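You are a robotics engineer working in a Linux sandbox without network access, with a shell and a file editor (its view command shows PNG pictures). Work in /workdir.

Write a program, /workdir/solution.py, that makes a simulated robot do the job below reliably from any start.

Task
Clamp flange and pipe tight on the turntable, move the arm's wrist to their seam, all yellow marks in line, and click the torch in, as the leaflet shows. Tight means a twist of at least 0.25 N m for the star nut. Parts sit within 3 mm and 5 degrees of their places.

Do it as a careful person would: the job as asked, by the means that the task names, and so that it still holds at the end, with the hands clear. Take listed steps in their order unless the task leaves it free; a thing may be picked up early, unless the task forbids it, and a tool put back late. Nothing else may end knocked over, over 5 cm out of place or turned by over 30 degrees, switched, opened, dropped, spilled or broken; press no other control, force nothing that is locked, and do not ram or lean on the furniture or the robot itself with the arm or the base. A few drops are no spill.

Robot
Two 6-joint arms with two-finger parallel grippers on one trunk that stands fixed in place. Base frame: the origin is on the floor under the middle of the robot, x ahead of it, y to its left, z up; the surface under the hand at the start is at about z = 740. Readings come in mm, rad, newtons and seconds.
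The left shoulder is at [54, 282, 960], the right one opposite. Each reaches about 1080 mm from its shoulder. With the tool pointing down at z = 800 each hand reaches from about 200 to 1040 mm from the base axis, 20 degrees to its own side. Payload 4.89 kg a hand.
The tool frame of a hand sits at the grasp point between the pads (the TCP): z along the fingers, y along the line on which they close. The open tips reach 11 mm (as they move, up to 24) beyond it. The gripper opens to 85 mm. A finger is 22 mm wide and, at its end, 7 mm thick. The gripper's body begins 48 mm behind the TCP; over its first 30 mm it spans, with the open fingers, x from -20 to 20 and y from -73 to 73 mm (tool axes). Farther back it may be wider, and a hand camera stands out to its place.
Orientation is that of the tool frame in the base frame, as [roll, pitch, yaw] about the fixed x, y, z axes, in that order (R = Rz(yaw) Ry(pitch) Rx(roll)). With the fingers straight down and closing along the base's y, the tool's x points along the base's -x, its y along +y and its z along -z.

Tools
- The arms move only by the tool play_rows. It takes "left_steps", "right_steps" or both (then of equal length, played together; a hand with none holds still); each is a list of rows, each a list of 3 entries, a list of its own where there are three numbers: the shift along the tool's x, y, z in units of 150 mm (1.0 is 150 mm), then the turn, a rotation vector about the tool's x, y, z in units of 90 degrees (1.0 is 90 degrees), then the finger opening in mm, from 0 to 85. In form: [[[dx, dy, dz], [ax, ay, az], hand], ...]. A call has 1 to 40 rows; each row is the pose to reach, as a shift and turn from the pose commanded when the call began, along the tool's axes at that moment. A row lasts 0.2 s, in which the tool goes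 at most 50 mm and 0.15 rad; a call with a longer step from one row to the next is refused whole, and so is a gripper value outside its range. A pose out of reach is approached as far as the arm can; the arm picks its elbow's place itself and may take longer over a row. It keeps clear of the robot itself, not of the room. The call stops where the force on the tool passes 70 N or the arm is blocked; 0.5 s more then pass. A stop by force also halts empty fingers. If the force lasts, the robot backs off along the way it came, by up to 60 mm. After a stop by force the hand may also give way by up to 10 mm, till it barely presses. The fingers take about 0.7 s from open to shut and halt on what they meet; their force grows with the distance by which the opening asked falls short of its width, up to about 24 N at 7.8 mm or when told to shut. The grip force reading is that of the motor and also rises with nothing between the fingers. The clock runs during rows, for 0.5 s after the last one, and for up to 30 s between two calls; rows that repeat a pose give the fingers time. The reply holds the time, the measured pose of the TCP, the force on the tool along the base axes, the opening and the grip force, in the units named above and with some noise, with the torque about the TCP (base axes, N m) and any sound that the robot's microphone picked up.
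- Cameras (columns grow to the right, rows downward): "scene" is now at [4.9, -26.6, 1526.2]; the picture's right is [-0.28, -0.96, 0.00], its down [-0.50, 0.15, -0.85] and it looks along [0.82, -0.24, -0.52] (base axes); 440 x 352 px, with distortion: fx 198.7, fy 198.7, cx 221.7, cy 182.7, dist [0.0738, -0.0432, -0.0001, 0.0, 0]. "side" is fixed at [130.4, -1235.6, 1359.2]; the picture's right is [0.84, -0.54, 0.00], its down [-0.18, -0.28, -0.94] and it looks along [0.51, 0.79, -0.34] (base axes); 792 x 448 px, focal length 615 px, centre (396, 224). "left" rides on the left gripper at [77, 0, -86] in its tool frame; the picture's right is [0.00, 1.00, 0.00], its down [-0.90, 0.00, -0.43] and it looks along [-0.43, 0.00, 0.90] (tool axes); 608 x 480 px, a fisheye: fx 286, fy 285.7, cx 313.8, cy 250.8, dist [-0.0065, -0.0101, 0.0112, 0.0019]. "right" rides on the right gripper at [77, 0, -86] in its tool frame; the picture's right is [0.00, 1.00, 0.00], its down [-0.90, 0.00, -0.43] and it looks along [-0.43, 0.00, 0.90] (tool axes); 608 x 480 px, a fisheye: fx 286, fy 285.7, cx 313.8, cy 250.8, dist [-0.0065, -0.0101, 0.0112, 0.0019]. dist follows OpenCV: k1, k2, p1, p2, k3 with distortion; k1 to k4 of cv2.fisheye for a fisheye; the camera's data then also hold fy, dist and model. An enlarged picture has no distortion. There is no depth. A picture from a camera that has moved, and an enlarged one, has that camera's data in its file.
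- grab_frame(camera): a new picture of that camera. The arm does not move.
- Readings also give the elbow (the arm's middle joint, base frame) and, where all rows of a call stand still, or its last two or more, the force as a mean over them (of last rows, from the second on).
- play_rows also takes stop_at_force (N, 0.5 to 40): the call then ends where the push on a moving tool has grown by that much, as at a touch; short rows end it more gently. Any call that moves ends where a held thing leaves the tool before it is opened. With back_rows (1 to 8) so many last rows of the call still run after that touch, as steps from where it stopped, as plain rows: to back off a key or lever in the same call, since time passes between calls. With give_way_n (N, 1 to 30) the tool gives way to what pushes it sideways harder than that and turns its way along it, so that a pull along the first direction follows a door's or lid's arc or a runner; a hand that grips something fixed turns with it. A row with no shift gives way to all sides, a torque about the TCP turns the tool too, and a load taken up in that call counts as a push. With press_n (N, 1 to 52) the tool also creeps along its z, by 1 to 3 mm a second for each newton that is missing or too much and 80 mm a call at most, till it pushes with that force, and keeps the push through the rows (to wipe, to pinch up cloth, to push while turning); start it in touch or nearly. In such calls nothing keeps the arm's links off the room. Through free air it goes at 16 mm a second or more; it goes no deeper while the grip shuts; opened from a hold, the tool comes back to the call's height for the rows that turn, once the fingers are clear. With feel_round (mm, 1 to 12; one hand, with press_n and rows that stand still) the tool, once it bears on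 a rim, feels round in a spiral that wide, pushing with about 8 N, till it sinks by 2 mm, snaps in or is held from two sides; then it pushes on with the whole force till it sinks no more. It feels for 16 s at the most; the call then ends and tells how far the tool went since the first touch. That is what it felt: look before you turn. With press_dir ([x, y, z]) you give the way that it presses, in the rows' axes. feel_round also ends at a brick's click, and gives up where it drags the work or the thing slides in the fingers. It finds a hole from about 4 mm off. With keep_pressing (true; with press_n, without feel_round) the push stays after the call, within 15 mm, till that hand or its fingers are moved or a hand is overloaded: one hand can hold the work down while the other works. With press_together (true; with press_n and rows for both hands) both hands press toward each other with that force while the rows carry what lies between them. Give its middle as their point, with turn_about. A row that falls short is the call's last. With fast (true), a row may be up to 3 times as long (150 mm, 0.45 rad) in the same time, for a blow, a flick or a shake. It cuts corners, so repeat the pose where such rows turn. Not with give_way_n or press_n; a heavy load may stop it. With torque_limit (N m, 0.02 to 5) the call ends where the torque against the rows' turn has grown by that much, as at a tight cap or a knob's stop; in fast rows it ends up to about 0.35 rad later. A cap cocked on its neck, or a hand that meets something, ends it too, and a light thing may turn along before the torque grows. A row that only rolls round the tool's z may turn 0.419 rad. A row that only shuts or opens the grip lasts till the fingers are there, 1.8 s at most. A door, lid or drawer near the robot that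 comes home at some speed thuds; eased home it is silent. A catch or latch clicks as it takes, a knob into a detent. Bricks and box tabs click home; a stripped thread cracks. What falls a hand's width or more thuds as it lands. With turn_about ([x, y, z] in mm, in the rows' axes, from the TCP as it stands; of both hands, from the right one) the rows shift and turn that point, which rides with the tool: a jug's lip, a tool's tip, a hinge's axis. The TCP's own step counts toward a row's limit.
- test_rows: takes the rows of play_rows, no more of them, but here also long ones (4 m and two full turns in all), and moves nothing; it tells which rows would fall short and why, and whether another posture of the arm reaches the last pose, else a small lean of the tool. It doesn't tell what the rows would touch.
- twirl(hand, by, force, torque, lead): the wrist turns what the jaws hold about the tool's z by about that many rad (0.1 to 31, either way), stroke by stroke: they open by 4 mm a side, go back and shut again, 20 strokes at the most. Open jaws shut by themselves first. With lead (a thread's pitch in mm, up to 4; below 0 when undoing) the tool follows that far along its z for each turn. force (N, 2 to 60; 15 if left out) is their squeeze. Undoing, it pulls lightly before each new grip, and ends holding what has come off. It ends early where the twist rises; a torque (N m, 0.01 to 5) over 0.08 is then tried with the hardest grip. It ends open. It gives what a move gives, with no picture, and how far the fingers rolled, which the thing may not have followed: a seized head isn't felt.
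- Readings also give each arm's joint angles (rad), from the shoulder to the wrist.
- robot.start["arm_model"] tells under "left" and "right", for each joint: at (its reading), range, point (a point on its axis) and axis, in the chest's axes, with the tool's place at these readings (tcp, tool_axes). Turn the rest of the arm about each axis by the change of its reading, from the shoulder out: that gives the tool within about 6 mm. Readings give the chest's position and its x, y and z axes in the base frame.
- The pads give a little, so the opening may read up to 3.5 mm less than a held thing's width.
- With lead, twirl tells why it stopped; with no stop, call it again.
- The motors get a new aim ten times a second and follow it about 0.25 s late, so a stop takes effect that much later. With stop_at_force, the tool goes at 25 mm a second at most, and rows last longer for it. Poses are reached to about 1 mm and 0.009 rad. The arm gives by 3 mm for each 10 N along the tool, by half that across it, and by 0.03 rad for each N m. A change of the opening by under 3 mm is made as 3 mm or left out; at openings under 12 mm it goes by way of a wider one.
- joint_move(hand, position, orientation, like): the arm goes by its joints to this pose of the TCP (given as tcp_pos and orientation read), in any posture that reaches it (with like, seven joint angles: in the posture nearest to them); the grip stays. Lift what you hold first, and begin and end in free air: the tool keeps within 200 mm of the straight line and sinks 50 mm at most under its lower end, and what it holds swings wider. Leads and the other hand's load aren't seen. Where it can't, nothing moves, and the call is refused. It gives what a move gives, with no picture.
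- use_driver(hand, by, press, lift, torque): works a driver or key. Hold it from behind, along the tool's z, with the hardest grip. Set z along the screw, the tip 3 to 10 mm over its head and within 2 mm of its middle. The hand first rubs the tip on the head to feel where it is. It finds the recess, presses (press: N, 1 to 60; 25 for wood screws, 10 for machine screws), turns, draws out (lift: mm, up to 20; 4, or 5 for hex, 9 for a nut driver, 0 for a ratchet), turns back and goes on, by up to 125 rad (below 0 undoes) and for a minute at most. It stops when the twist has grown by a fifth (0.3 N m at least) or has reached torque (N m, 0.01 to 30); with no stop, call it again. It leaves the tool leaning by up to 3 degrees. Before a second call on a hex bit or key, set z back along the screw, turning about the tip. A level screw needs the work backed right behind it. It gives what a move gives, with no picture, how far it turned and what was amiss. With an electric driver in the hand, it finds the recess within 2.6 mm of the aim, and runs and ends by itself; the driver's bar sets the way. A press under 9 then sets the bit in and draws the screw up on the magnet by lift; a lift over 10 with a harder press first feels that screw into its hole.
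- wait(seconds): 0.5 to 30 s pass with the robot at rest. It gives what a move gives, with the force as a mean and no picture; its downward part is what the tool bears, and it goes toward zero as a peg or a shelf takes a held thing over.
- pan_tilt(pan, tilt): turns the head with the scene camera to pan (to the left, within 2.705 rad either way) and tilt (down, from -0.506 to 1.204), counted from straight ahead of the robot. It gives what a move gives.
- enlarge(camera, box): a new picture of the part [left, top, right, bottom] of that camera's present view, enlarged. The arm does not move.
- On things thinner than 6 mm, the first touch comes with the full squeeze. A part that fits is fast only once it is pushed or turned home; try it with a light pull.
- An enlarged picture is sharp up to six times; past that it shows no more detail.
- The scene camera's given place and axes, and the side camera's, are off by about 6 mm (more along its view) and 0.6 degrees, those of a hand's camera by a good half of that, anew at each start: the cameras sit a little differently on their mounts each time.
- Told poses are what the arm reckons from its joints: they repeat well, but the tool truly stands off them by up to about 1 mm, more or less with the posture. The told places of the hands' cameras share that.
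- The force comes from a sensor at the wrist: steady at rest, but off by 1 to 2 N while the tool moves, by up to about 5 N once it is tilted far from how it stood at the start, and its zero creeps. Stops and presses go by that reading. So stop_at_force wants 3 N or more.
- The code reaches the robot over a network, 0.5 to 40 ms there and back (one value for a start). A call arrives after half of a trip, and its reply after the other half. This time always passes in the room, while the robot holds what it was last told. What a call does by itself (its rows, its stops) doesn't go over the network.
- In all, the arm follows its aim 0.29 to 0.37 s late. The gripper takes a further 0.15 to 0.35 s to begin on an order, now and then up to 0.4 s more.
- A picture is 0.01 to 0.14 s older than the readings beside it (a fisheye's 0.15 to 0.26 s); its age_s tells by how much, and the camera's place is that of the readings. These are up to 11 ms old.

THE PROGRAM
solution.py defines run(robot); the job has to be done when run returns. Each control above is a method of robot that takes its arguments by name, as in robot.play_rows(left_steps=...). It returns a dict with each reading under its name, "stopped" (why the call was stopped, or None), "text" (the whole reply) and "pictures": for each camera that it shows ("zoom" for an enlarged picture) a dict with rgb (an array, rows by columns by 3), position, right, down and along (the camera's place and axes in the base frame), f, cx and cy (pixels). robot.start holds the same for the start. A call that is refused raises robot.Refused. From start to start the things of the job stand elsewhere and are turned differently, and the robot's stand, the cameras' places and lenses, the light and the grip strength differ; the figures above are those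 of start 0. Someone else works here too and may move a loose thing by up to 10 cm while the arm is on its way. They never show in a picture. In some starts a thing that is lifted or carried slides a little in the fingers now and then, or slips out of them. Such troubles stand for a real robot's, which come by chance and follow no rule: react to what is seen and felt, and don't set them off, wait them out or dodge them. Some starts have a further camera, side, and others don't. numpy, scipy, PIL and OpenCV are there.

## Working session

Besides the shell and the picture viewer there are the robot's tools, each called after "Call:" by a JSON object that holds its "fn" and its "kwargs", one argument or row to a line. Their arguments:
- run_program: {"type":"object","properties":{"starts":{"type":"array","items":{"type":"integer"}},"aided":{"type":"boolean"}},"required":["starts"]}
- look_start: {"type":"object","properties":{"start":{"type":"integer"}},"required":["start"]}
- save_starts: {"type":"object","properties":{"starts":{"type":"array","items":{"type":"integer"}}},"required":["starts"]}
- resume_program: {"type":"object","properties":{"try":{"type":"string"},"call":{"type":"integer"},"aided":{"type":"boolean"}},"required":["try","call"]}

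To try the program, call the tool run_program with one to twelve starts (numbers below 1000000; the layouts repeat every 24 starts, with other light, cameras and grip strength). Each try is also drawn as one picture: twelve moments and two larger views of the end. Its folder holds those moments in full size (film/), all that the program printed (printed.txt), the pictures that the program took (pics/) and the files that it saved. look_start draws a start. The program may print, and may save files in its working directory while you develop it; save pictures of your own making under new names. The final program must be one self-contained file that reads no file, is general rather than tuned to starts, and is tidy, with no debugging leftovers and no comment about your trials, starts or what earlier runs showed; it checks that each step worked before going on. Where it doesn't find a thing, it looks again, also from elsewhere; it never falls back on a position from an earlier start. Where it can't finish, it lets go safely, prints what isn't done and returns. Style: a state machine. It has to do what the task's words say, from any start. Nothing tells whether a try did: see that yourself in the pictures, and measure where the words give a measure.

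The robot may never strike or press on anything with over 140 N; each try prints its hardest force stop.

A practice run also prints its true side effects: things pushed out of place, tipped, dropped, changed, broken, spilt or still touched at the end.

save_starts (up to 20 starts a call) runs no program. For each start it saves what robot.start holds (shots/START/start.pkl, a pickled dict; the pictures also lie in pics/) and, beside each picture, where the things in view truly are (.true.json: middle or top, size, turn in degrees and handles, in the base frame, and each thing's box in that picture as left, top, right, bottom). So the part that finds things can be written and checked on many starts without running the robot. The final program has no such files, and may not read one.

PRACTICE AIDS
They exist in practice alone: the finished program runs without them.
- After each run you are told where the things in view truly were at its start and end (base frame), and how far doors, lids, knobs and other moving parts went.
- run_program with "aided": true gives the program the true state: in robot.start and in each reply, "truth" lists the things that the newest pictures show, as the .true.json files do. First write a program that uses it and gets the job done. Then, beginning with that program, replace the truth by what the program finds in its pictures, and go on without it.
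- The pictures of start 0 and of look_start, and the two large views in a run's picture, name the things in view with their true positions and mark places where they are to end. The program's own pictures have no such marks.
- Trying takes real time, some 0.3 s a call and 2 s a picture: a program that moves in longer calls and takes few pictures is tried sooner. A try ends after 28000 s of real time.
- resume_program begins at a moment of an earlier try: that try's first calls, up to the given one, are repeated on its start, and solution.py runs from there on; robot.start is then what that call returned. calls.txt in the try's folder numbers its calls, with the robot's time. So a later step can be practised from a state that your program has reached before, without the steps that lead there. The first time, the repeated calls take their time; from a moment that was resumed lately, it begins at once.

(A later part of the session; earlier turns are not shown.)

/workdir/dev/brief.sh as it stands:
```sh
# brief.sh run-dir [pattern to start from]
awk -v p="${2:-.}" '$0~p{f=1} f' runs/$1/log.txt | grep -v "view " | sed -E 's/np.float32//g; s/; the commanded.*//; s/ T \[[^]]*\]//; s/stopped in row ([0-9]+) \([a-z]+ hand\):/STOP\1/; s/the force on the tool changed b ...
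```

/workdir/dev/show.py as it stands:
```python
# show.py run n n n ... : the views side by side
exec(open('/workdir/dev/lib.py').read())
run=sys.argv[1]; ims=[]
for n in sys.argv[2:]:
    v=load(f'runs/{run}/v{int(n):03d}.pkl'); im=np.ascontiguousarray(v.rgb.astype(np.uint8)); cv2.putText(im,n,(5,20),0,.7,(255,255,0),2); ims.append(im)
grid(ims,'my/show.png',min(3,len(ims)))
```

Call:
{"fn": "run_program", "kwargs": {
  "starts": [116,121,122,123,124,125,126,127,128,129,130,131]
}}

```text
start 116: the program ran to its end; ended at 599 s after 230 calls; force stops 0; side effects: none; picture: runs/033_start116/film.png
truly, at the start (base frame, mm): copper mandrel middle [756.0, 190.0, 758.0], turned 154.0 degrees; steel flange middle [964.0, 18.0, 746.0], turned -50.0 degrees; pipe stub middle [779.0, 17.0, 765.0], turned -178.0 degrees; brass clamp washer middle [963.0, 176.0, 745.0], turned -104.0 degrees; star nut middle [848.0, 7.0, 755.0], turned 176.0 degrees; teaching torch middle [929.0, -462.0, 758.0], turned -21.0 degrees; wrist middle [743.0, -412.0, 901.0], turned to 0.0 degrees (shut 0.0, open 60.0); forearm middle [788.0, -352.0, 910.0], turned to 45.0 degrees (shut 15.0, open 120.0); upper arm middle [856.0, -340.0, 945.0], turned to 90.0 degrees (shut -15.0, open 105.0)
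truly, at the end (base frame, mm): copper mandrel middle [820.0, -130.0, 825.0], turned 135.0 degrees; steel flange middle [820.0, -130.0, 821.0], turned -22.0 degrees; pipe stub middle [820.0, -130.0, 852.0], turned 177.0 degrees; brass clamp washer middle [820.0, -130.0, 882.0], turned -138.0 degrees; star nut middle [820.0, -130.0, 902.0], turned 143.0 degrees; teaching torch middle [820.0, -218.0, 897.0], turned 142.0 degrees
truly, parts that move: wrist turns from 0 (shut) to 60 (open) degrees: 0 at the start, 0 to 45.5 on the way, 45.4 at the end; forearm turns from 15 (shut) to 120 (open) degrees: 45 at the start, 44.7 to 91 on the way, 90.3 at the end; upper arm turns from -15 (shut) to 105 (open) degrees: 90 at the start, -0.4 to 90.3 on the way, -0.2 at the end
end: attempts {'flange': 2, 'washer': 2, 'torch': 2}

start 121: the program ran to its end; ended at 753 s after 338 calls; force stops 0; side effects: none; picture: runs/033_start121/film.png
truly, at the start (base frame, mm): copper mandrel middle [844.0, 55.0, 758.0], turned 43.0 degrees; steel flange middle [728.0, 75.0, 746.0], turned 124.0 degrees; pipe stub middle [939.0, 47.0, 765.0], turned 107.0 degrees; brass clamp washer middle [722.0, 191.0, 745.0], turned 83.0 degrees; star nut middle [872.0, 166.0, 755.0], turned -170.0 degrees; teaching torch middle [908.0, -583.0, 756.0], turned -143.0 degrees; forearm middle [788.0, -352.0, 910.0], turned to 45.0 degrees (shut 15.0, open 120.0); wrist middle [743.0, -412.0, 901.0], turned to 0.0 degrees (shut 0.0, open 60.0); upper arm middle [856.0, -340.0, 945.0], turned to 90.0 degrees (shut -15.0, open 105.0)
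truly, at the end (base frame, mm): copper mandrel middle [820.0, -130.0, 825.0], turned 32.0 degrees; steel flange middle [820.0, -130.0, 821.0], turned 110.0 degrees; pipe stub middle [820.0, -130.0, 852.0], turned 57.0 degrees; brass clamp washer middle [820.0, -130.0, 882.0], turned 63.0 degrees; star nut middle [820.0, -130.0, 902.0], turned 143.0 degrees; teaching torch middle [851.0, -261.0, 910.0], turned 39.0 degrees
truly, parts that move: forearm turns from 15 (shut) to 120 (open) degrees: 45 at the start, 44.6 to 106.6 on the way, 104.8 at the end; wrist turns from 0 (shut) to 60 (open) degrees: 0 at the start, 0 to 60 on the way, 60 at the end; upper arm turns from -15 (shut) to 105 (open) degrees: 90 at the start, -15 to 90.2 on the way, -15 at the end
Trouble: the fingers didn't close on the flange
Trouble: the torch slipped out
Trouble: the right hand didn't get through: it fell short
Trouble: the fingers met something on their way to the wrist's knob
Trouble: the fingers met something on their way to the wrist's knob
Trouble: the fingers met something on their way to the wrist's knob
Trouble: the fingers met something on their way to the wrist's knob
Trouble: the fingers met something on their way to the wrist's knob
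Trouble: the fingers met something on their way to the wrist's knob
Trouble: the fingers met something on their way to the wrist's knob
Trouble: the fingers met something on their way to the wrist's knob
Trouble: the fingers met something on their way to the wrist's knob
Trouble: the fingers met something on their way to the wrist's knob
Trouble: the fingers met something on their way to the wrist's knob
Not done: wrist, forearm, upper arm, torch
end: attempts {'flange': 3, 'star nut': 2, 'wrist': 25, 'torch': 2}

start 122: the program ran to its end; ended at 520 s after 205 calls; force stops 0; side effects: none; picture: runs/033_start122/film.png
truly, at the start (base frame, mm): copper mandrel middle [736.0, 141.0, 758.0], turned 162.0 degrees; steel flange middle [679.0, -191.0, 746.0], turned 37.0 degrees; pipe stub middle [907.0, 12.0, 765.0], turned 82.0 degrees; brass clamp washer middle [696.0, -28.0, 745.0], turned -7.0 degrees; star nut middle [750.0, 52.0, 755.0], turned 103.0 degrees; teaching torch middle [822.0, -486.0, 756.0], turned -158.0 degrees; forearm middle [788.0, -352.0, 910.0], turned to 45.0 degrees (shut 15.0, open 120.0); wrist middle [743.0, -412.0, 901.0], turned to 0.0 degrees (shut 0.0, open 60.0); upper arm middle [856.0, -340.0, 945.0], turned to 90.0 degrees (shut -15.0, open 105.0)
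truly, at the end (base frame, mm): copper mandrel middle [820.0, -130.0, 825.0], turned 144.0 degrees; steel flange middle [820.0, -130.0, 821.0], turned 32.0 degrees; pipe stub middle [820.0, -130.0, 852.0], turned 77.0 degrees; brass clamp washer middle [820.0, -130.0, 882.0], turned -12.0 degrees; star nut middle [820.0, -130.0, 902.0], turned 50.0 degrees; teaching torch middle [820.0, -218.0, 897.0], turned 159.0 degrees
truly, parts that move: forearm turns from 15 (shut) to 120 (open) degrees: 45 at the start, 44.8 to 91.4 on the way, 90.2 at the end; wrist turns from 0 (shut) to 60 (open) degrees: 0 at the start, 0 to 45.5 on the way, 45.4 at the end; upper arm turns from -15 (shut) to 105 (open) degrees: 90 at the start, -0.4 to 90.1 on the way, -0.1 at the end
end: attempts {'torch': 2}

start 123: the program ran to its end; ended at 545 s after 213 calls; force stops 0; side effects: none; picture: runs/033_start123/film.png
truly, at the start (base frame, mm): copper mandrel middle [682.0, -50.0, 758.0], turned 112.0 degrees; steel flange middle [863.0, -20.0, 746.0], turned -2.0 degrees; pipe stub middle [810.0, 99.0, 765.0], turned 31.0 degrees; brass clamp washer middle [674.0, -263.0, 745.0], turned -90.0 degrees; star nut middle [679.0, 38.0, 755.0], turned -146.0 degrees; teaching torch middle [861.0, -600.0, 754.0], turned 129.0 degrees; forearm middle [788.0, -452.0, 910.0], turned to 45.0 degrees (shut 15.0, open 120.0); wrist middle [743.0, -512.0, 901.0], turned to 0.0 degrees (shut 0.0, open 60.0); upper arm middle [855.0, -440.0, 945.0], turned to 90.0 degrees (shut -15.0, open 105.0)
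truly, at the end (base frame, mm): copper mandrel middle [820.0, -230.0, 825.0], turned 99.0 degrees; steel flange middle [820.0, -231.0, 821.0], turned -16.0 degrees; pipe stub middle [820.0, -230.0, 852.0], turned 2.0 degrees; brass clamp washer middle [820.0, -230.0, 882.0], turned -90.0 degrees; star nut middle [820.0, -230.0, 902.0], turned 163.0 degrees; teaching torch middle [820.0, -318.0, 897.0], turned 124.0 degrees; wrist middle [829.0, -328.0, 893.0], turned to 45.4 degrees (shut 0.0, open 60.0)
truly, parts that move: forearm turns from 15 (shut) to 120 (open) degrees: 45 at the start, 44.6 to 90.5 on the way, 90.3 at the end; wrist turns from 0 (shut) to 60 (open) degrees: 0 at the start, 0 to 45.6 on the way, 45.4 at the end; upper arm turns from -15 (shut) to 105 (open) degrees: 90 at the start, -0.5 to 90.4 on the way, -0.2 at the end
end: attempts {'torch': 3}

start 124: the program ran to its end; ended at 532 s after 207 calls; force stops 0; side effects: none; picture: runs/033_start124/film.png
truly, at the start (base frame, mm): copper mandrel middle [753.0, 144.0, 758.0], turned 108.0 degrees; steel flange middle [715.0, -36.0, 746.0], turned -85.0 degrees; pipe stub middle [884.0, 116.0, 765.0], turned -170.0 degrees; brass clamp washer middle [786.0, 217.0, 745.0], turned 154.0 degrees; star nut middle [751.0, 35.0, 755.0], turned 14.0 degrees; teaching torch middle [777.0, -596.0, 756.0], turned -115.0 degrees; forearm middle [838.0, -302.0, 910.0], turned to 45.0 degrees (shut 15.0, open 120.0); wrist middle [793.0, -362.0, 901.0], turned to 0.0 degrees (shut 0.0, open 60.0)
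truly, at the end (base frame, mm): copper mandrel middle [870.0, -80.0, 825.0], turned 85.0 degrees; steel flange middle [870.0, -80.0, 821.0], turned -92.0 degrees; pipe stub middle [870.0, -80.0, 852.0], turned -175.0 degrees; brass clamp washer middle [870.0, -80.0, 882.0], turned 134.0 degrees; star nut middle [870.0, -80.0, 902.0], turned -38.0 degrees; teaching torch middle [870.0, -168.0, 897.0], turned 149.0 degrees
truly, parts that move: forearm turns from 15 (shut) to 120 (open) degrees: 45 at the start, 45 to 91.8 on the way, 90.3 at the end; wrist turns from 0 (shut) to 60 (open) degrees: 0 at the start, 0 to 45.7 on the way, 45.4 at the end; upper arm turns from -15 (shut) to 105 (open) degrees: 90 at the start, -0.5 to 90.1 on the way, -0.2 at the end
end: attempts {'torch': 2}

start 125: the program ran to its end; ended at 561 s after 218 calls; force stops 0; side effects: none; picture: runs/033_start125/film.png
truly, at the start (base frame, mm): copper mandrel middle [838.0, -34.0, 758.0], turned -101.0 degrees; steel flange middle [783.0, 75.0, 746.0], turned -12.0 degrees; pipe stub middle [701.0, 83.0, 765.0], turned 128.0 degrees; brass clamp washer middle [875.0, 37.0, 745.0], turned -107.0 degrees; star nut middle [731.0, -68.0, 755.0], turned -116.0 degrees; teaching torch middle [903.0, -629.0, 756.0], turned -117.0 degrees; wrist middle [743.0, -462.0, 901.0], turned to 0.0 degrees (shut 0.0, open 60.0); forearm middle [788.0, -402.0, 910.0], turned to 45.0 degrees (shut 15.0, open 120.0); upper arm middle [856.0, -390.0, 945.0], turned to 90.0 degrees (shut -15.0, open 105.0)
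truly, at the end (base frame, mm): copper mandrel middle [820.0, -180.0, 825.0], turned -105.0 degrees; steel flange middle [820.0, -180.0, 821.0], turned -44.0 degrees; pipe stub middle [819.0, -179.0, 852.0], turned 110.0 degrees; brass clamp washer middle [820.0, -180.0, 882.0], turned -113.0 degrees; star nut middle [820.0, -180.0, 902.0], turned -141.0 degrees; teaching torch middle [820.0, -268.0, 897.0], turned 148.0 degrees; wrist middle [829.0, -278.0, 893.0], turned to 45.4 degrees (shut 0.0, open 60.0)
truly, parts that move: wrist turns from 0 (shut) to 60 (open) degrees: 0 at the start, 0 to 45.5 on the way, 45.4 at the end; forearm turns from 15 (shut) to 120 (open) degrees: 45 at the start, 44.2 to 90.6 on the way, 90.3 at the end; upper arm turns from -15 (shut) to 105 (open) degrees: 90 at the start, -0.4 to 90.2 on the way, -0.1 at the end
Trouble: the fingers didn't close on the flange
end: attempts {'flange': 3, 'torch': 2}

start 126: the program ran to its end; ended at 581 s after 234 calls; force stops 0; side effects: none; picture: runs/033_start126/film.png
truly, at the start (base frame, mm): copper mandrel middle [855.0, 89.0, 758.0], turned -64.0 degrees; steel flange middle [675.0, -139.0, 746.0], turned -159.0 degrees; pipe stub middle [662.0, 218.0, 765.0], turned -118.0 degrees; brass clamp washer middle [837.0, 190.0, 745.0], turned 149.0 degrees; star nut middle [691.0, 4.0, 755.0], turned 166.0 degrees; teaching torch middle [1042.0, -404.0, 756.0], turned -7.0 degrees; wrist middle [743.0, -362.0, 901.0], turned to 0.0 degrees (shut 0.0, open 60.0); forearm middle [788.0, -302.0, 910.0], turned to 45.0 degrees (shut 15.0, open 120.0); upper arm middle [856.0, -290.0, 945.0], turned to 90.0 degrees (shut -15.0, open 105.0)
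truly, at the end (base frame, mm): copper mandrel middle [820.0, -80.0, 825.0], turned -55.0 degrees; steel flange middle [820.0, -80.0, 821.0], turned -163.0 degrees; pipe stub middle [819.0, -80.0, 852.0], turned -128.0 degrees; brass clamp washer middle [820.0, -80.0, 882.0], turned 139.0 degrees; star nut middle [820.0, -80.0, 902.0], turned 148.0 degrees; teaching torch middle [821.0, -167.0, 897.0], turned 174.0 degrees
truly, parts that move: wrist turns from 0 (shut) to 60 (open) degrees: 0 at the start, 0 to 45.5 on the way, 45.4 at the end; forearm turns from 15 (shut) to 120 (open) degrees: 45 at the start, 44.5 to 90.5 on the way, 90.2 at the end; upper arm turns from -15 (shut) to 105 (open) degrees: 90 at the start, -0.5 to 90.2 on the way, -0.3 at the end
Trouble: the torch slipped out
end: attempts {'torch': 5}

start 127: the program ran to its end; ended at 538 s after 221 calls; force stops 0; side effects: none; picture: runs/033_start127/film.png
truly, at the start (base frame, mm): copper mandrel middle [853.0, 97.0, 758.0], turned -42.0 degrees; steel flange middle [671.0, -36.0, 746.0], turned 93.0 degrees; pipe stub middle [813.0, 237.0, 765.0], turned -88.0 degrees; brass clamp washer middle [693.0, -197.0, 745.0], turned -74.0 degrees; star nut middle [682.0, 43.0, 755.0], turned 95.0 degrees; teaching torch middle [906.0, -453.0, 756.0], turned -113.0 degrees; wrist middle [743.0, -362.0, 901.0], turned to 0.0 degrees (shut 0.0, open 60.0); forearm middle [788.0, -302.0, 910.0], turned to 45.0 degrees (shut 15.0, open 120.0); upper arm middle [856.0, -290.0, 945.0], turned to 90.0 degrees (shut -15.0, open 105.0)
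truly, at the end (base frame, mm): copper mandrel middle [820.0, -80.0, 825.0], turned -46.0 degrees; steel flange middle [820.0, -80.0, 821.0], turned 88.0 degrees; pipe stub middle [819.0, -80.0, 852.0], turned -108.0 degrees; brass clamp washer middle [820.0, -80.0, 882.0], turned -78.0 degrees; star nut middle [820.0, -80.0, 902.0], turned 64.0 degrees; teaching torch middle [820.0, -167.0, 897.0], turned 137.0 degrees
truly, parts that move: wrist turns from 0 (shut) to 60 (open) degrees: 0 at the start, 0 to 45.6 on the way, 45.4 at the end; forearm turns from 15 (shut) to 120 (open) degrees: 45 at the start, 44.4 to 90.1 on the way, 90.1 at the end; upper arm turns from -15 (shut) to 105 (open) degrees: 90 at the start, -0.4 to 90.2 on the way, -0.2 at the end
Trouble: the fingers didn't close on the flange
end: attempts {'flange': 3, 'torch': 2}

start 128: the program ran to its end; ended at 657 s after 261 calls; force stops 0; side effects: none; picture: runs/033_start128/film.png
truly, at the start (base frame, mm): copper mandrel middle [832.0, 105.0, 758.0], turned 34.0 degrees; steel flange middle [836.0, 190.0, 746.0], turned -86.0 degrees; pipe stub middle [925.0, 173.0, 765.0], turned 66.0 degrees; brass clamp washer middle [740.0, -22.0, 745.0], turned -12.0 degrees; star nut middle [965.0, 256.0, 755.0], turned -66.0 degrees; teaching torch middle [857.0, -449.0, 754.0], turned -154.0 degrees; wrist middle [793.0, -312.0, 901.0], turned to 0.0 degrees (shut 0.0, open 60.0); forearm middle [838.0, -252.0, 910.0], turned to 45.0 degrees (shut 15.0, open 120.0); upper arm middle [906.0, -240.0, 945.0], turned to 90.0 degrees (shut -15.0, open 105.0)
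truly, at the end (base frame, mm): copper mandrel middle [870.0, -30.0, 825.0], turned 35.0 degrees; steel flange middle [870.0, -30.0, 821.0], turned -97.0 degrees; pipe stub middle [870.0, -30.0, 852.0], turned 56.0 degrees; brass clamp washer middle [870.0, -30.0, 882.0], turned -10.0 degrees; star nut middle [870.0, -30.0, 902.0], turned -94.0 degrees; teaching torch middle [870.0, -118.0, 897.0], turned 151.0 degrees
truly, parts that move: wrist turns from 0 (shut) to 60 (open) degrees: 0 at the start, 0 to 46.4 on the way, 45.3 at the end; forearm turns from 15 (shut) to 120 (open) degrees: 45 at the start, 44.4 to 90.4 on the way, 90.3 at the end; upper arm turns from -15 (shut) to 105 (open) degrees: 90 at the start, -0.3 to 90.2 on the way, -0.1 at the end
Trouble: the mandrel slipped out
end: attempts {'mandrel': 3, 'pipe': 2, 'star nut': 2, 'torch': 3}

start 129: the program ran to its end; ended at 653 s after 274 calls; force stops 0; side effects: none; picture: runs/033_start129/film.png
truly, at the start (base frame, mm): copper mandrel middle [847.0, 16.0, 758.0], turned -178.0 degrees; steel flange middle [687.0, -36.0, 746.0], turned 108.0 degrees; pipe stub middle [927.0, 22.0, 765.0], turned -140.0 degrees; brass clamp washer middle [910.0, 128.0, 745.0], turned -10.0 degrees; star nut middle [956.0, 220.0, 755.0], turned -24.0 degrees; teaching torch middle [801.0, -510.0, 756.0], turned 110.0 degrees; forearm middle [788.0, -352.0, 910.0], turned to 45.0 degrees (shut 15.0, open 120.0); wrist middle [743.0, -412.0, 901.0], turned to 0.0 degrees (shut 0.0, open 60.0); upper arm middle [856.0, -340.0, 945.0], turned to 90.0 degrees (shut -15.0, open 105.0)
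truly, at the end (base frame, mm): copper mandrel middle [820.0, -130.0, 825.0], turned 175.0 degrees; steel flange middle [820.0, -130.0, 821.0], turned 104.0 degrees; pipe stub middle [819.0, -130.0, 852.0], turned -145.0 degrees; brass clamp washer middle [820.0, -130.0, 882.0], turned -17.0 degrees; star nut middle [820.0, -130.0, 902.0], turned -73.0 degrees; teaching torch middle [820.0, -217.0, 897.0], turned 113.0 degrees
truly, parts that move: forearm turns from 15 (shut) to 120 (open) degrees: 45 at the start, 44.6 to 90.7 on the way, 90.2 at the end; wrist turns from 0 (shut) to 60 (open) degrees: 0 at the start, 0 to 45.4 on the way, 45.4 at the end; upper arm turns from -15 (shut) to 105 (open) degrees: 90 at the start, -0.3 to 90.4 on the way, -0.2 at the end
Trouble: the flange slipped out
Trouble: the washer slipped out
end: attempts {'flange': 3, 'washer': 3, 'star nut': 2, 'torch': 3}

start 130: the program ran to its end; ended at 537 s after 214 calls; force stops 0; side effects: none; picture: runs/033_start130/film.png
truly, at the start (base frame, mm): copper mandrel middle [803.0, 180.0, 758.0], turned -149.0 degrees; steel flange middle [679.0, -217.0, 746.0], turned 27.0 degrees; pipe stub middle [687.0, 15.0, 765.0], turned -1.0 degrees; brass clamp washer middle [663.0, 129.0, 745.0], turned -106.0 degrees; star nut middle [989.0, 139.0, 755.0], turned 39.0 degrees; teaching torch middle [865.0, -473.0, 756.0], turned 29.0 degrees; forearm middle [788.0, -352.0, 910.0], turned to 45.0 degrees (shut 15.0, open 120.0); wrist middle [743.0, -412.0, 901.0], turned to 0.0 degrees (shut 0.0, open 60.0); upper arm middle [856.0, -340.0, 945.0], turned to 90.0 degrees (shut -15.0, open 105.0)
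truly, at the end (base frame, mm): copper mandrel middle [820.0, -130.0, 825.0], turned -169.0 degrees; steel flange middle [820.0, -131.0, 821.0], turned 38.0 degrees; pipe stub middle [820.0, -131.0, 852.0], turned -6.0 degrees; brass clamp washer middle [820.0, -130.0, 882.0], turned -126.0 degrees; star nut middle [820.0, -130.0, 902.0], turned -21.0 degrees; teaching torch middle [820.0, -217.0, 897.0], turned 148.0 degrees
truly, parts that move: forearm turns from 15 (shut) to 120 (open) degrees: 45 at the start, 44.6 to 91.3 on the way, 90.3 at the end; wrist turns from 0 (shut) to 60 (open) degrees: 0 at the start, 0 to 45.6 on the way, 45.4 at the end; upper arm turns from -15 (shut) to 105 (open) degrees: 90 at the start, -0.6 to 90.2 on the way, -0.2 at the end
end: attempts {'star nut': 2, 'torch': 2}

start 131: the program ran to its end; ended at 529 s after 218 calls; force stops 0; side effects: none; picture: runs/033_start131/film.png
truly, at the start (base frame, mm): copper mandrel middle [654.0, -19.0, 758.0], turned -2.0 degrees; steel flange middle [715.0, -121.0, 746.0], turned -150.0 degrees; pipe stub middle [929.0, -11.0, 765.0], turned 58.0 degrees; brass clamp washer middle [848.0, 77.0, 745.0], turned -144.0 degrees; star nut middle [730.0, 140.0, 755.0], turned -137.0 degrees; teaching torch middle [782.0, -682.0, 756.0], turned -162.0 degrees; forearm middle [788.0, -352.0, 910.0], turned to 45.0 degrees (shut 15.0, open 120.0); wrist middle [743.0, -412.0, 901.0], turned to 0.0 degrees (shut 0.0, open 60.0); upper arm middle [856.0, -340.0, 945.0], turned to 90.0 degrees (shut -15.0, open 105.0)
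truly, at the end (base frame, mm): copper mandrel middle [820.0, -130.0, 825.0], turned -25.0 degrees; steel flange middle [820.0, -130.0, 821.0], turned -158.0 degrees; pipe stub middle [820.0, -130.0, 852.0], turned 53.0 degrees; brass clamp washer middle [820.0, -130.0, 882.0], turned -149.0 degrees; star nut middle [820.0, -130.0, 902.0], turned 172.0 degrees; teaching torch middle [821.0, -217.0, 897.0], turned 151.0 degrees
truly, parts that move: forearm turns from 15 (shut) to 120 (open) degrees: 45 at the start, 44.7 to 91.1 on the way, 90.2 at the end; wrist turns from 0 (shut) to 60 (open) degrees: 0 at the start, 0 to 45.5 on the way, 45.4 at the end; upper arm turns from -15 (shut) to 105 (open) degrees: 90 at the start, -0.6 to 90.2 on the way, -0.3 at the end
Trouble: the fingers didn't close on the mandrel
end: attempts {'mandrel': 3, 'torch': 2}
```

```bash
cd /workdir && sh dev/brief.sh 033_start121 "== approach torch" | head -64; grep -n "view\|==" runs/033_start121/log.txt | awk -F: '/approach torch/{f=1} f' | head -30 | cut -d: -f2 | tr -s ' ' | tr '\n' ';'
```

```text
== approach torch call 200
201  501.6 r [ 970.2 -540.6   91. ] z [0.13, 0.27, -0.96] q6 -56 F [-0.9  0.4  0.3] op 49.6 
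202  502.6 r [ 970.  -540.7   90.1] z [0.13, 0.26, -0.96] q6 -56 F [-1.   0.3 -0.1] op 49.6 
identify torch [1.42] [ 923.4 -571.4  755.4] [ 0.8  0.6 -0. ]
204  504.6 r [ 965.8 -542.9   89.2] z [0.12, 0.26, -0.96] q6 -56 F [-0.2  0.6 -0.2] op 49.6 
== pick torch call 204
205  507.6 r [ 965.6 -542.9   29.1] z [0.12, 0.26, -0.96] q6 -56 F [-0.7  0.3  0.6] op 49.6 
206  509.7 r [ 965.7 -543.    29.1] z [0.12, 0.26, -0.96] q6 -56 F [-0.4  0.4  0.4] op 26.4 
207  511.1 r [ 965.4 -542.5   88.8] z [0.12, 0.26, -0.96] q6 -56 F [-0.4  0.2 -3.5] op 26.4 
== insert torch call 207
208  517.2 r [ 807.6 -352.9  303.8] z [0.74, -0.62, -0.25] q6 49 F [ 1.8  0.6 -1.4] op 26.4 
209  518.2 r [ 807.7 -352.9  303.4] z [0.74, -0.62, -0.26] q6 50 F [ 2.   1.1 -1.4] op 26.4 
load torch [1.23, 1.21, 1.18, 0.91, 0.89, 0.6, 0.64] moved [-0.1 -0.4 -0.2] [ 0.1 -0.7  0.4] mate [0. 0. 0.]
211  520.6 r [ 808.9 -348.3  299.8] z [0.75, -0.61, -0.26] q6 50 F [ 1.9  0.6 -0.9] op 26.4 
212  523.2 r [ 808.3 -310.4  261.1] z [0.75, -0.61, -0.26] q6 52 F [1.2 0.9 1.6] op 0.0 heard: click STOP12 the held thing left the tool
>> Trouble: the torch slipped out
== recover torch call 212
213  524.6 r [ 808.2 -310.3  261.1] z [0.75, -0.61, -0.26] q6 52 F [1.7 0.8 1.8] op 19.9 
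214  526.9 r [ 778.8 -286.3  272. ] z [0.75, -0.61, -0.26] q6 54 F [2.2 0.7 1.5] op 19.9 
== check_seat torch call 214
215  531.2 r [ 819.7 -231.   264.9] z [0.33, 0.09, -0.94] q6 0 F [-0.2  1.4 -0.2] op 85.1 
216  532.2 r [ 819.7 -230.9  265.2] z [0.33, 0.09, -0.94] q6 0 F [-0.2  1.4  0. ] op 85.1 
at seat torch 0.5 [-0.2 -0.2 45.3] [-0.004, -0.714, 0.7]
joints [-0.2 90.1 55.8] [ 0.  -0.7  0.1] 0.51 0.52
joints [-0.4 90.2 60.4] [ 0.  -0.7 -0. ] 0.63 1.25
219  536.7 r [ 709.  -320.8  300. ] z [0.43, 0.01, -0.9] q6 -3 F [-0.7  1.8  0.1] op 85.1 
220  537.7 r [ 709.2 -320.3  299.9] z [0.42, 0.0, -0.91] q6 -3 F [-0.2  1.6  0.5] op 85.1 
joints [-0.7 90.1 52. ] [ 0.  -0.3  0. ] 0.52 0.41
joints [-0.5 90.3 60.4] [ 0.  -0.3  0.1] 0.69 1.15
== next_step torch call 221
== turn_joint wrist call 221
222  543.5 r [ 800.9 -297.2  176.4] z [0.29, 0.6, -0.75] q6 -89 F [-14.5 -11.6  17.9] op 38.0 heard: click
223  544.4 r [ 800.4 -296.9  176. ] z [0.29, 0.6, -0.75] q6 -89 F [-13.7 -12.1  17.6] op 38.4 
>> Trouble: the right hand didn't get through: it fell short
== recover wrist call 223
224  545.8 r [ 800.4 -297.3  174. ] z [0.29, 0.6, -0.74] q6 -89 F [-13.7 -11.8  14.7] op 58.7 
225  548.0 r [ 792.3 -315.3  196.1] z [0.24, 0.61, -0.75] q6 -93 F [-0.5  0.7 -1. ] op 58.3 
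226  549.0 r [ 792.4 -315.1  196. ] z [0.24, 0.61, -0.75] q6 -93 F [-0.5  0.6 -1.1] op 58.3 heard: click
joints [-4.1 88.7 60.5] [ 0.2 -0.3  0.4] 0.29 0.17
joints [-14.5 105.1  58.4] [ 0.2 -0.3  0.3] 0.41 1.22
228  554.9 r [ 709.2 -320.6  299.8] z [0.43, -0.0, -0.9] q6 -3 F [ 0.5  0.8 -0.1] op 85.1 
229  555.9 r [ 709.2 -320.4  299.8] z [0.43, -0.0, -0.9] q6 -3 F [0.3 1.  0.1] op 85.1 
joints [-4.5 93.9 58.2] [0.  0.  0.2] 0.18 0.27
joints [104.8  27.    0. ] [ 0. -0.  0.] 0.31 0.0
231  558.9 r [ 779.7 -320.1  300. ] z [0.42, -0.0, -0.91] q6 -3 F [0.2 1.1 0.1] op 85.1 
232  559.9 r [ 779.4 -320.1  300.2] z [0.43, -0.0, -0.9] q6 -3 F [0.2 1.2 0.4] op 85.1 
joints [-2.1 90.5 59.8] [0.1 0.1 0.1] 0.22 0.18
joints [107.  15.   0.] [0.  0.  0.1] 0.47 0.0
234  562.8 r [ 709.6 -400.   300. ] z [0.42, 0.0, -0.91] q6 -11 F [1.  1.2 0.8] op 85.1 
235  563.9 r [ 709.7 -399.9  299.8] z [0.42, -0.0, -0.91] q6 -11 F [1.  1.1 0.7] op 85.1 
joints [-4.7 90.9 63.3] [0.  0.  0.1] 0.25 0.09
joints [105.4  66.    0. ] [-0.   0.1 -0. ] 0.38 0.0
237  566.7 r [ 779.4 -400.2  299.7] z [0.42, 0.0, -0.91] q6 -10 F [-0.3  1.1  0.5] op 85.1 
238  567.7 r [ 779.3 -400.6  299.4] z [0.42, 0.0, -0.91] q6 -10 F [-0.2  1.   0.2] op 85.1 
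joints [-0.2 91.  59.5] [-0. -0. -0.] 0.27 0.16
joints [104.1  48.    0. ] [-0.1  0.1 -0. ] 0.31 0.0
240  571.4 r [ 709.1 -159.4  300. ] z [0.42, -0.0, -0.91] q6 12 F [-0.1  1.2  0.2] op 85.1 
241  572.4 r [ 709.3 -159.9  300.1] z [0.42, 0.0, -0.91] q6 12 F [-0.3  1.   0.1] op 85.1 
joints [-1.2 95.1 58.4] [-0.   0.1 -0.1] 0.23 0.62
joints [-15.3 105.4  60.3] [-0.1 -0.4  0.1] 0.68 1.27
== next_step wrist call 242
== turn_joint wrist call 242
243  577.6 r [ 803.3 -279.8  158.1] z [0.66, 0.41, -0.63] q6 -55 F [-0.7  0.8 -0.1] op 38.0 
244  578.6 r [ 803.4 -280.   157.9] z [0.67, 0.4, -0.63] q6 -55 F [-0.7  1.1  0.1] op 38.0 
== approach torch call 200; view 203 look_at right;== pick torch call 204;== insert torch call 207; view 210 look_at right;== recover torch call 212;== check_seat torch call 214; view 217 look_at right; view 218 look_at right; view 221 look_at right;== next_step torch call 221;== turn_joint wrist call 221;== recover wrist call 223; view 227 look_at right; view 230 look_at right; view 233 look_at right; view 236 look_at right; view 239 look_at right; view 242 look_at right;== next_step wrist call 242;== turn_joint wrist call 242; view 245 look_at right;== recover wrist call 247; view 251 look_at right;== next_step wrist call 251;== turn_joint wrist call 251; view 254 look_at right;== recover wrist call 256; view 260 look_at right;== next_step wrist call 260;
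```

View /workdir/runs/033_start121/film.png

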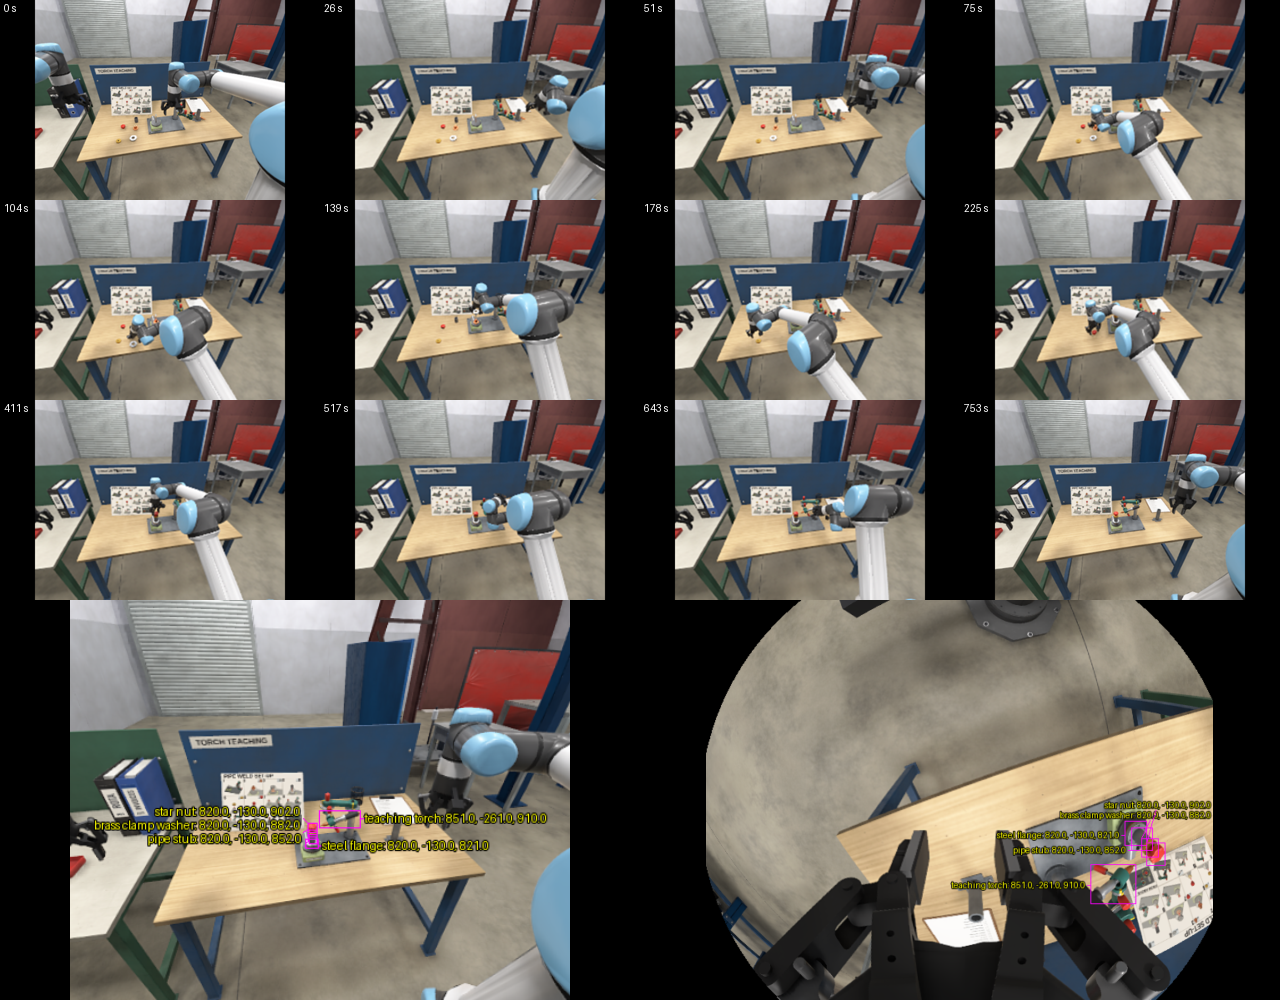

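```bash
cd /workdir && python dev/show.py 033_start121 210 217 218 221 242 251; sh dev/brief.sh 033_start121 "== turn_joint wrist call 242" | head -16
```

```text
== turn_joint wrist call 242
243  577.6 r [ 803.3 -279.8  158.1] z [0.66, 0.41, -0.63] q6 -55 F [-0.7  0.8 -0.1] op 38.0 
244  578.6 r [ 803.4 -280.   157.9] z [0.67, 0.4, -0.63] q6 -55 F [-0.7  1.1  0.1] op 38.0 
joints [-15.5 105.6  60.2] [-0.  -0.1  0.1] 0.66 1.36
joints [-15.5 105.6  60.2] [-0.  -0.1  0.1] 0.66 1.36
246  582.6 r [ 803.4 -280.   157.9] z [0.67, 0.4, -0.63] q6 -55 F [-0.7  1.1  0.1] op 38.0 
247  585.0 r [ 825.9 -266.2  137.2] z [0.67, 0.4, -0.63] q6 -54 F [-0.8  1.4 -1.3] op 37.6 STOP5 
>> Trouble: the fingers met something on their way to the wrist's knob
== recover wrist call 247
248  586.2 r [ 825.5 -266.3  137.3] z [0.67, 0.4, -0.63] q6 -54 F [-1.   1.4 -1.1] op 57.6 
249  588.4 r [ 798.9 -283.1  162.1] z [0.67, 0.4, -0.63] q6 -55 F [ 0.1  0.7 -0.5] op 57.6 
250  589.5 r [ 799.  -283.1  162.5] z [0.67, 0.4, -0.63] q6 -55 F [ 0.3  0.9 -0.4] op 57.6 
joints [-15.4 105.9  60.2] [-0.  -0.   0.3] 0.66 1.36
joints [-15.4 105.9  60.2] [-0.  -0.1  0.3] 0.66 1.35
== next_step wrist call 251
== turn_joint wrist call 251
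```

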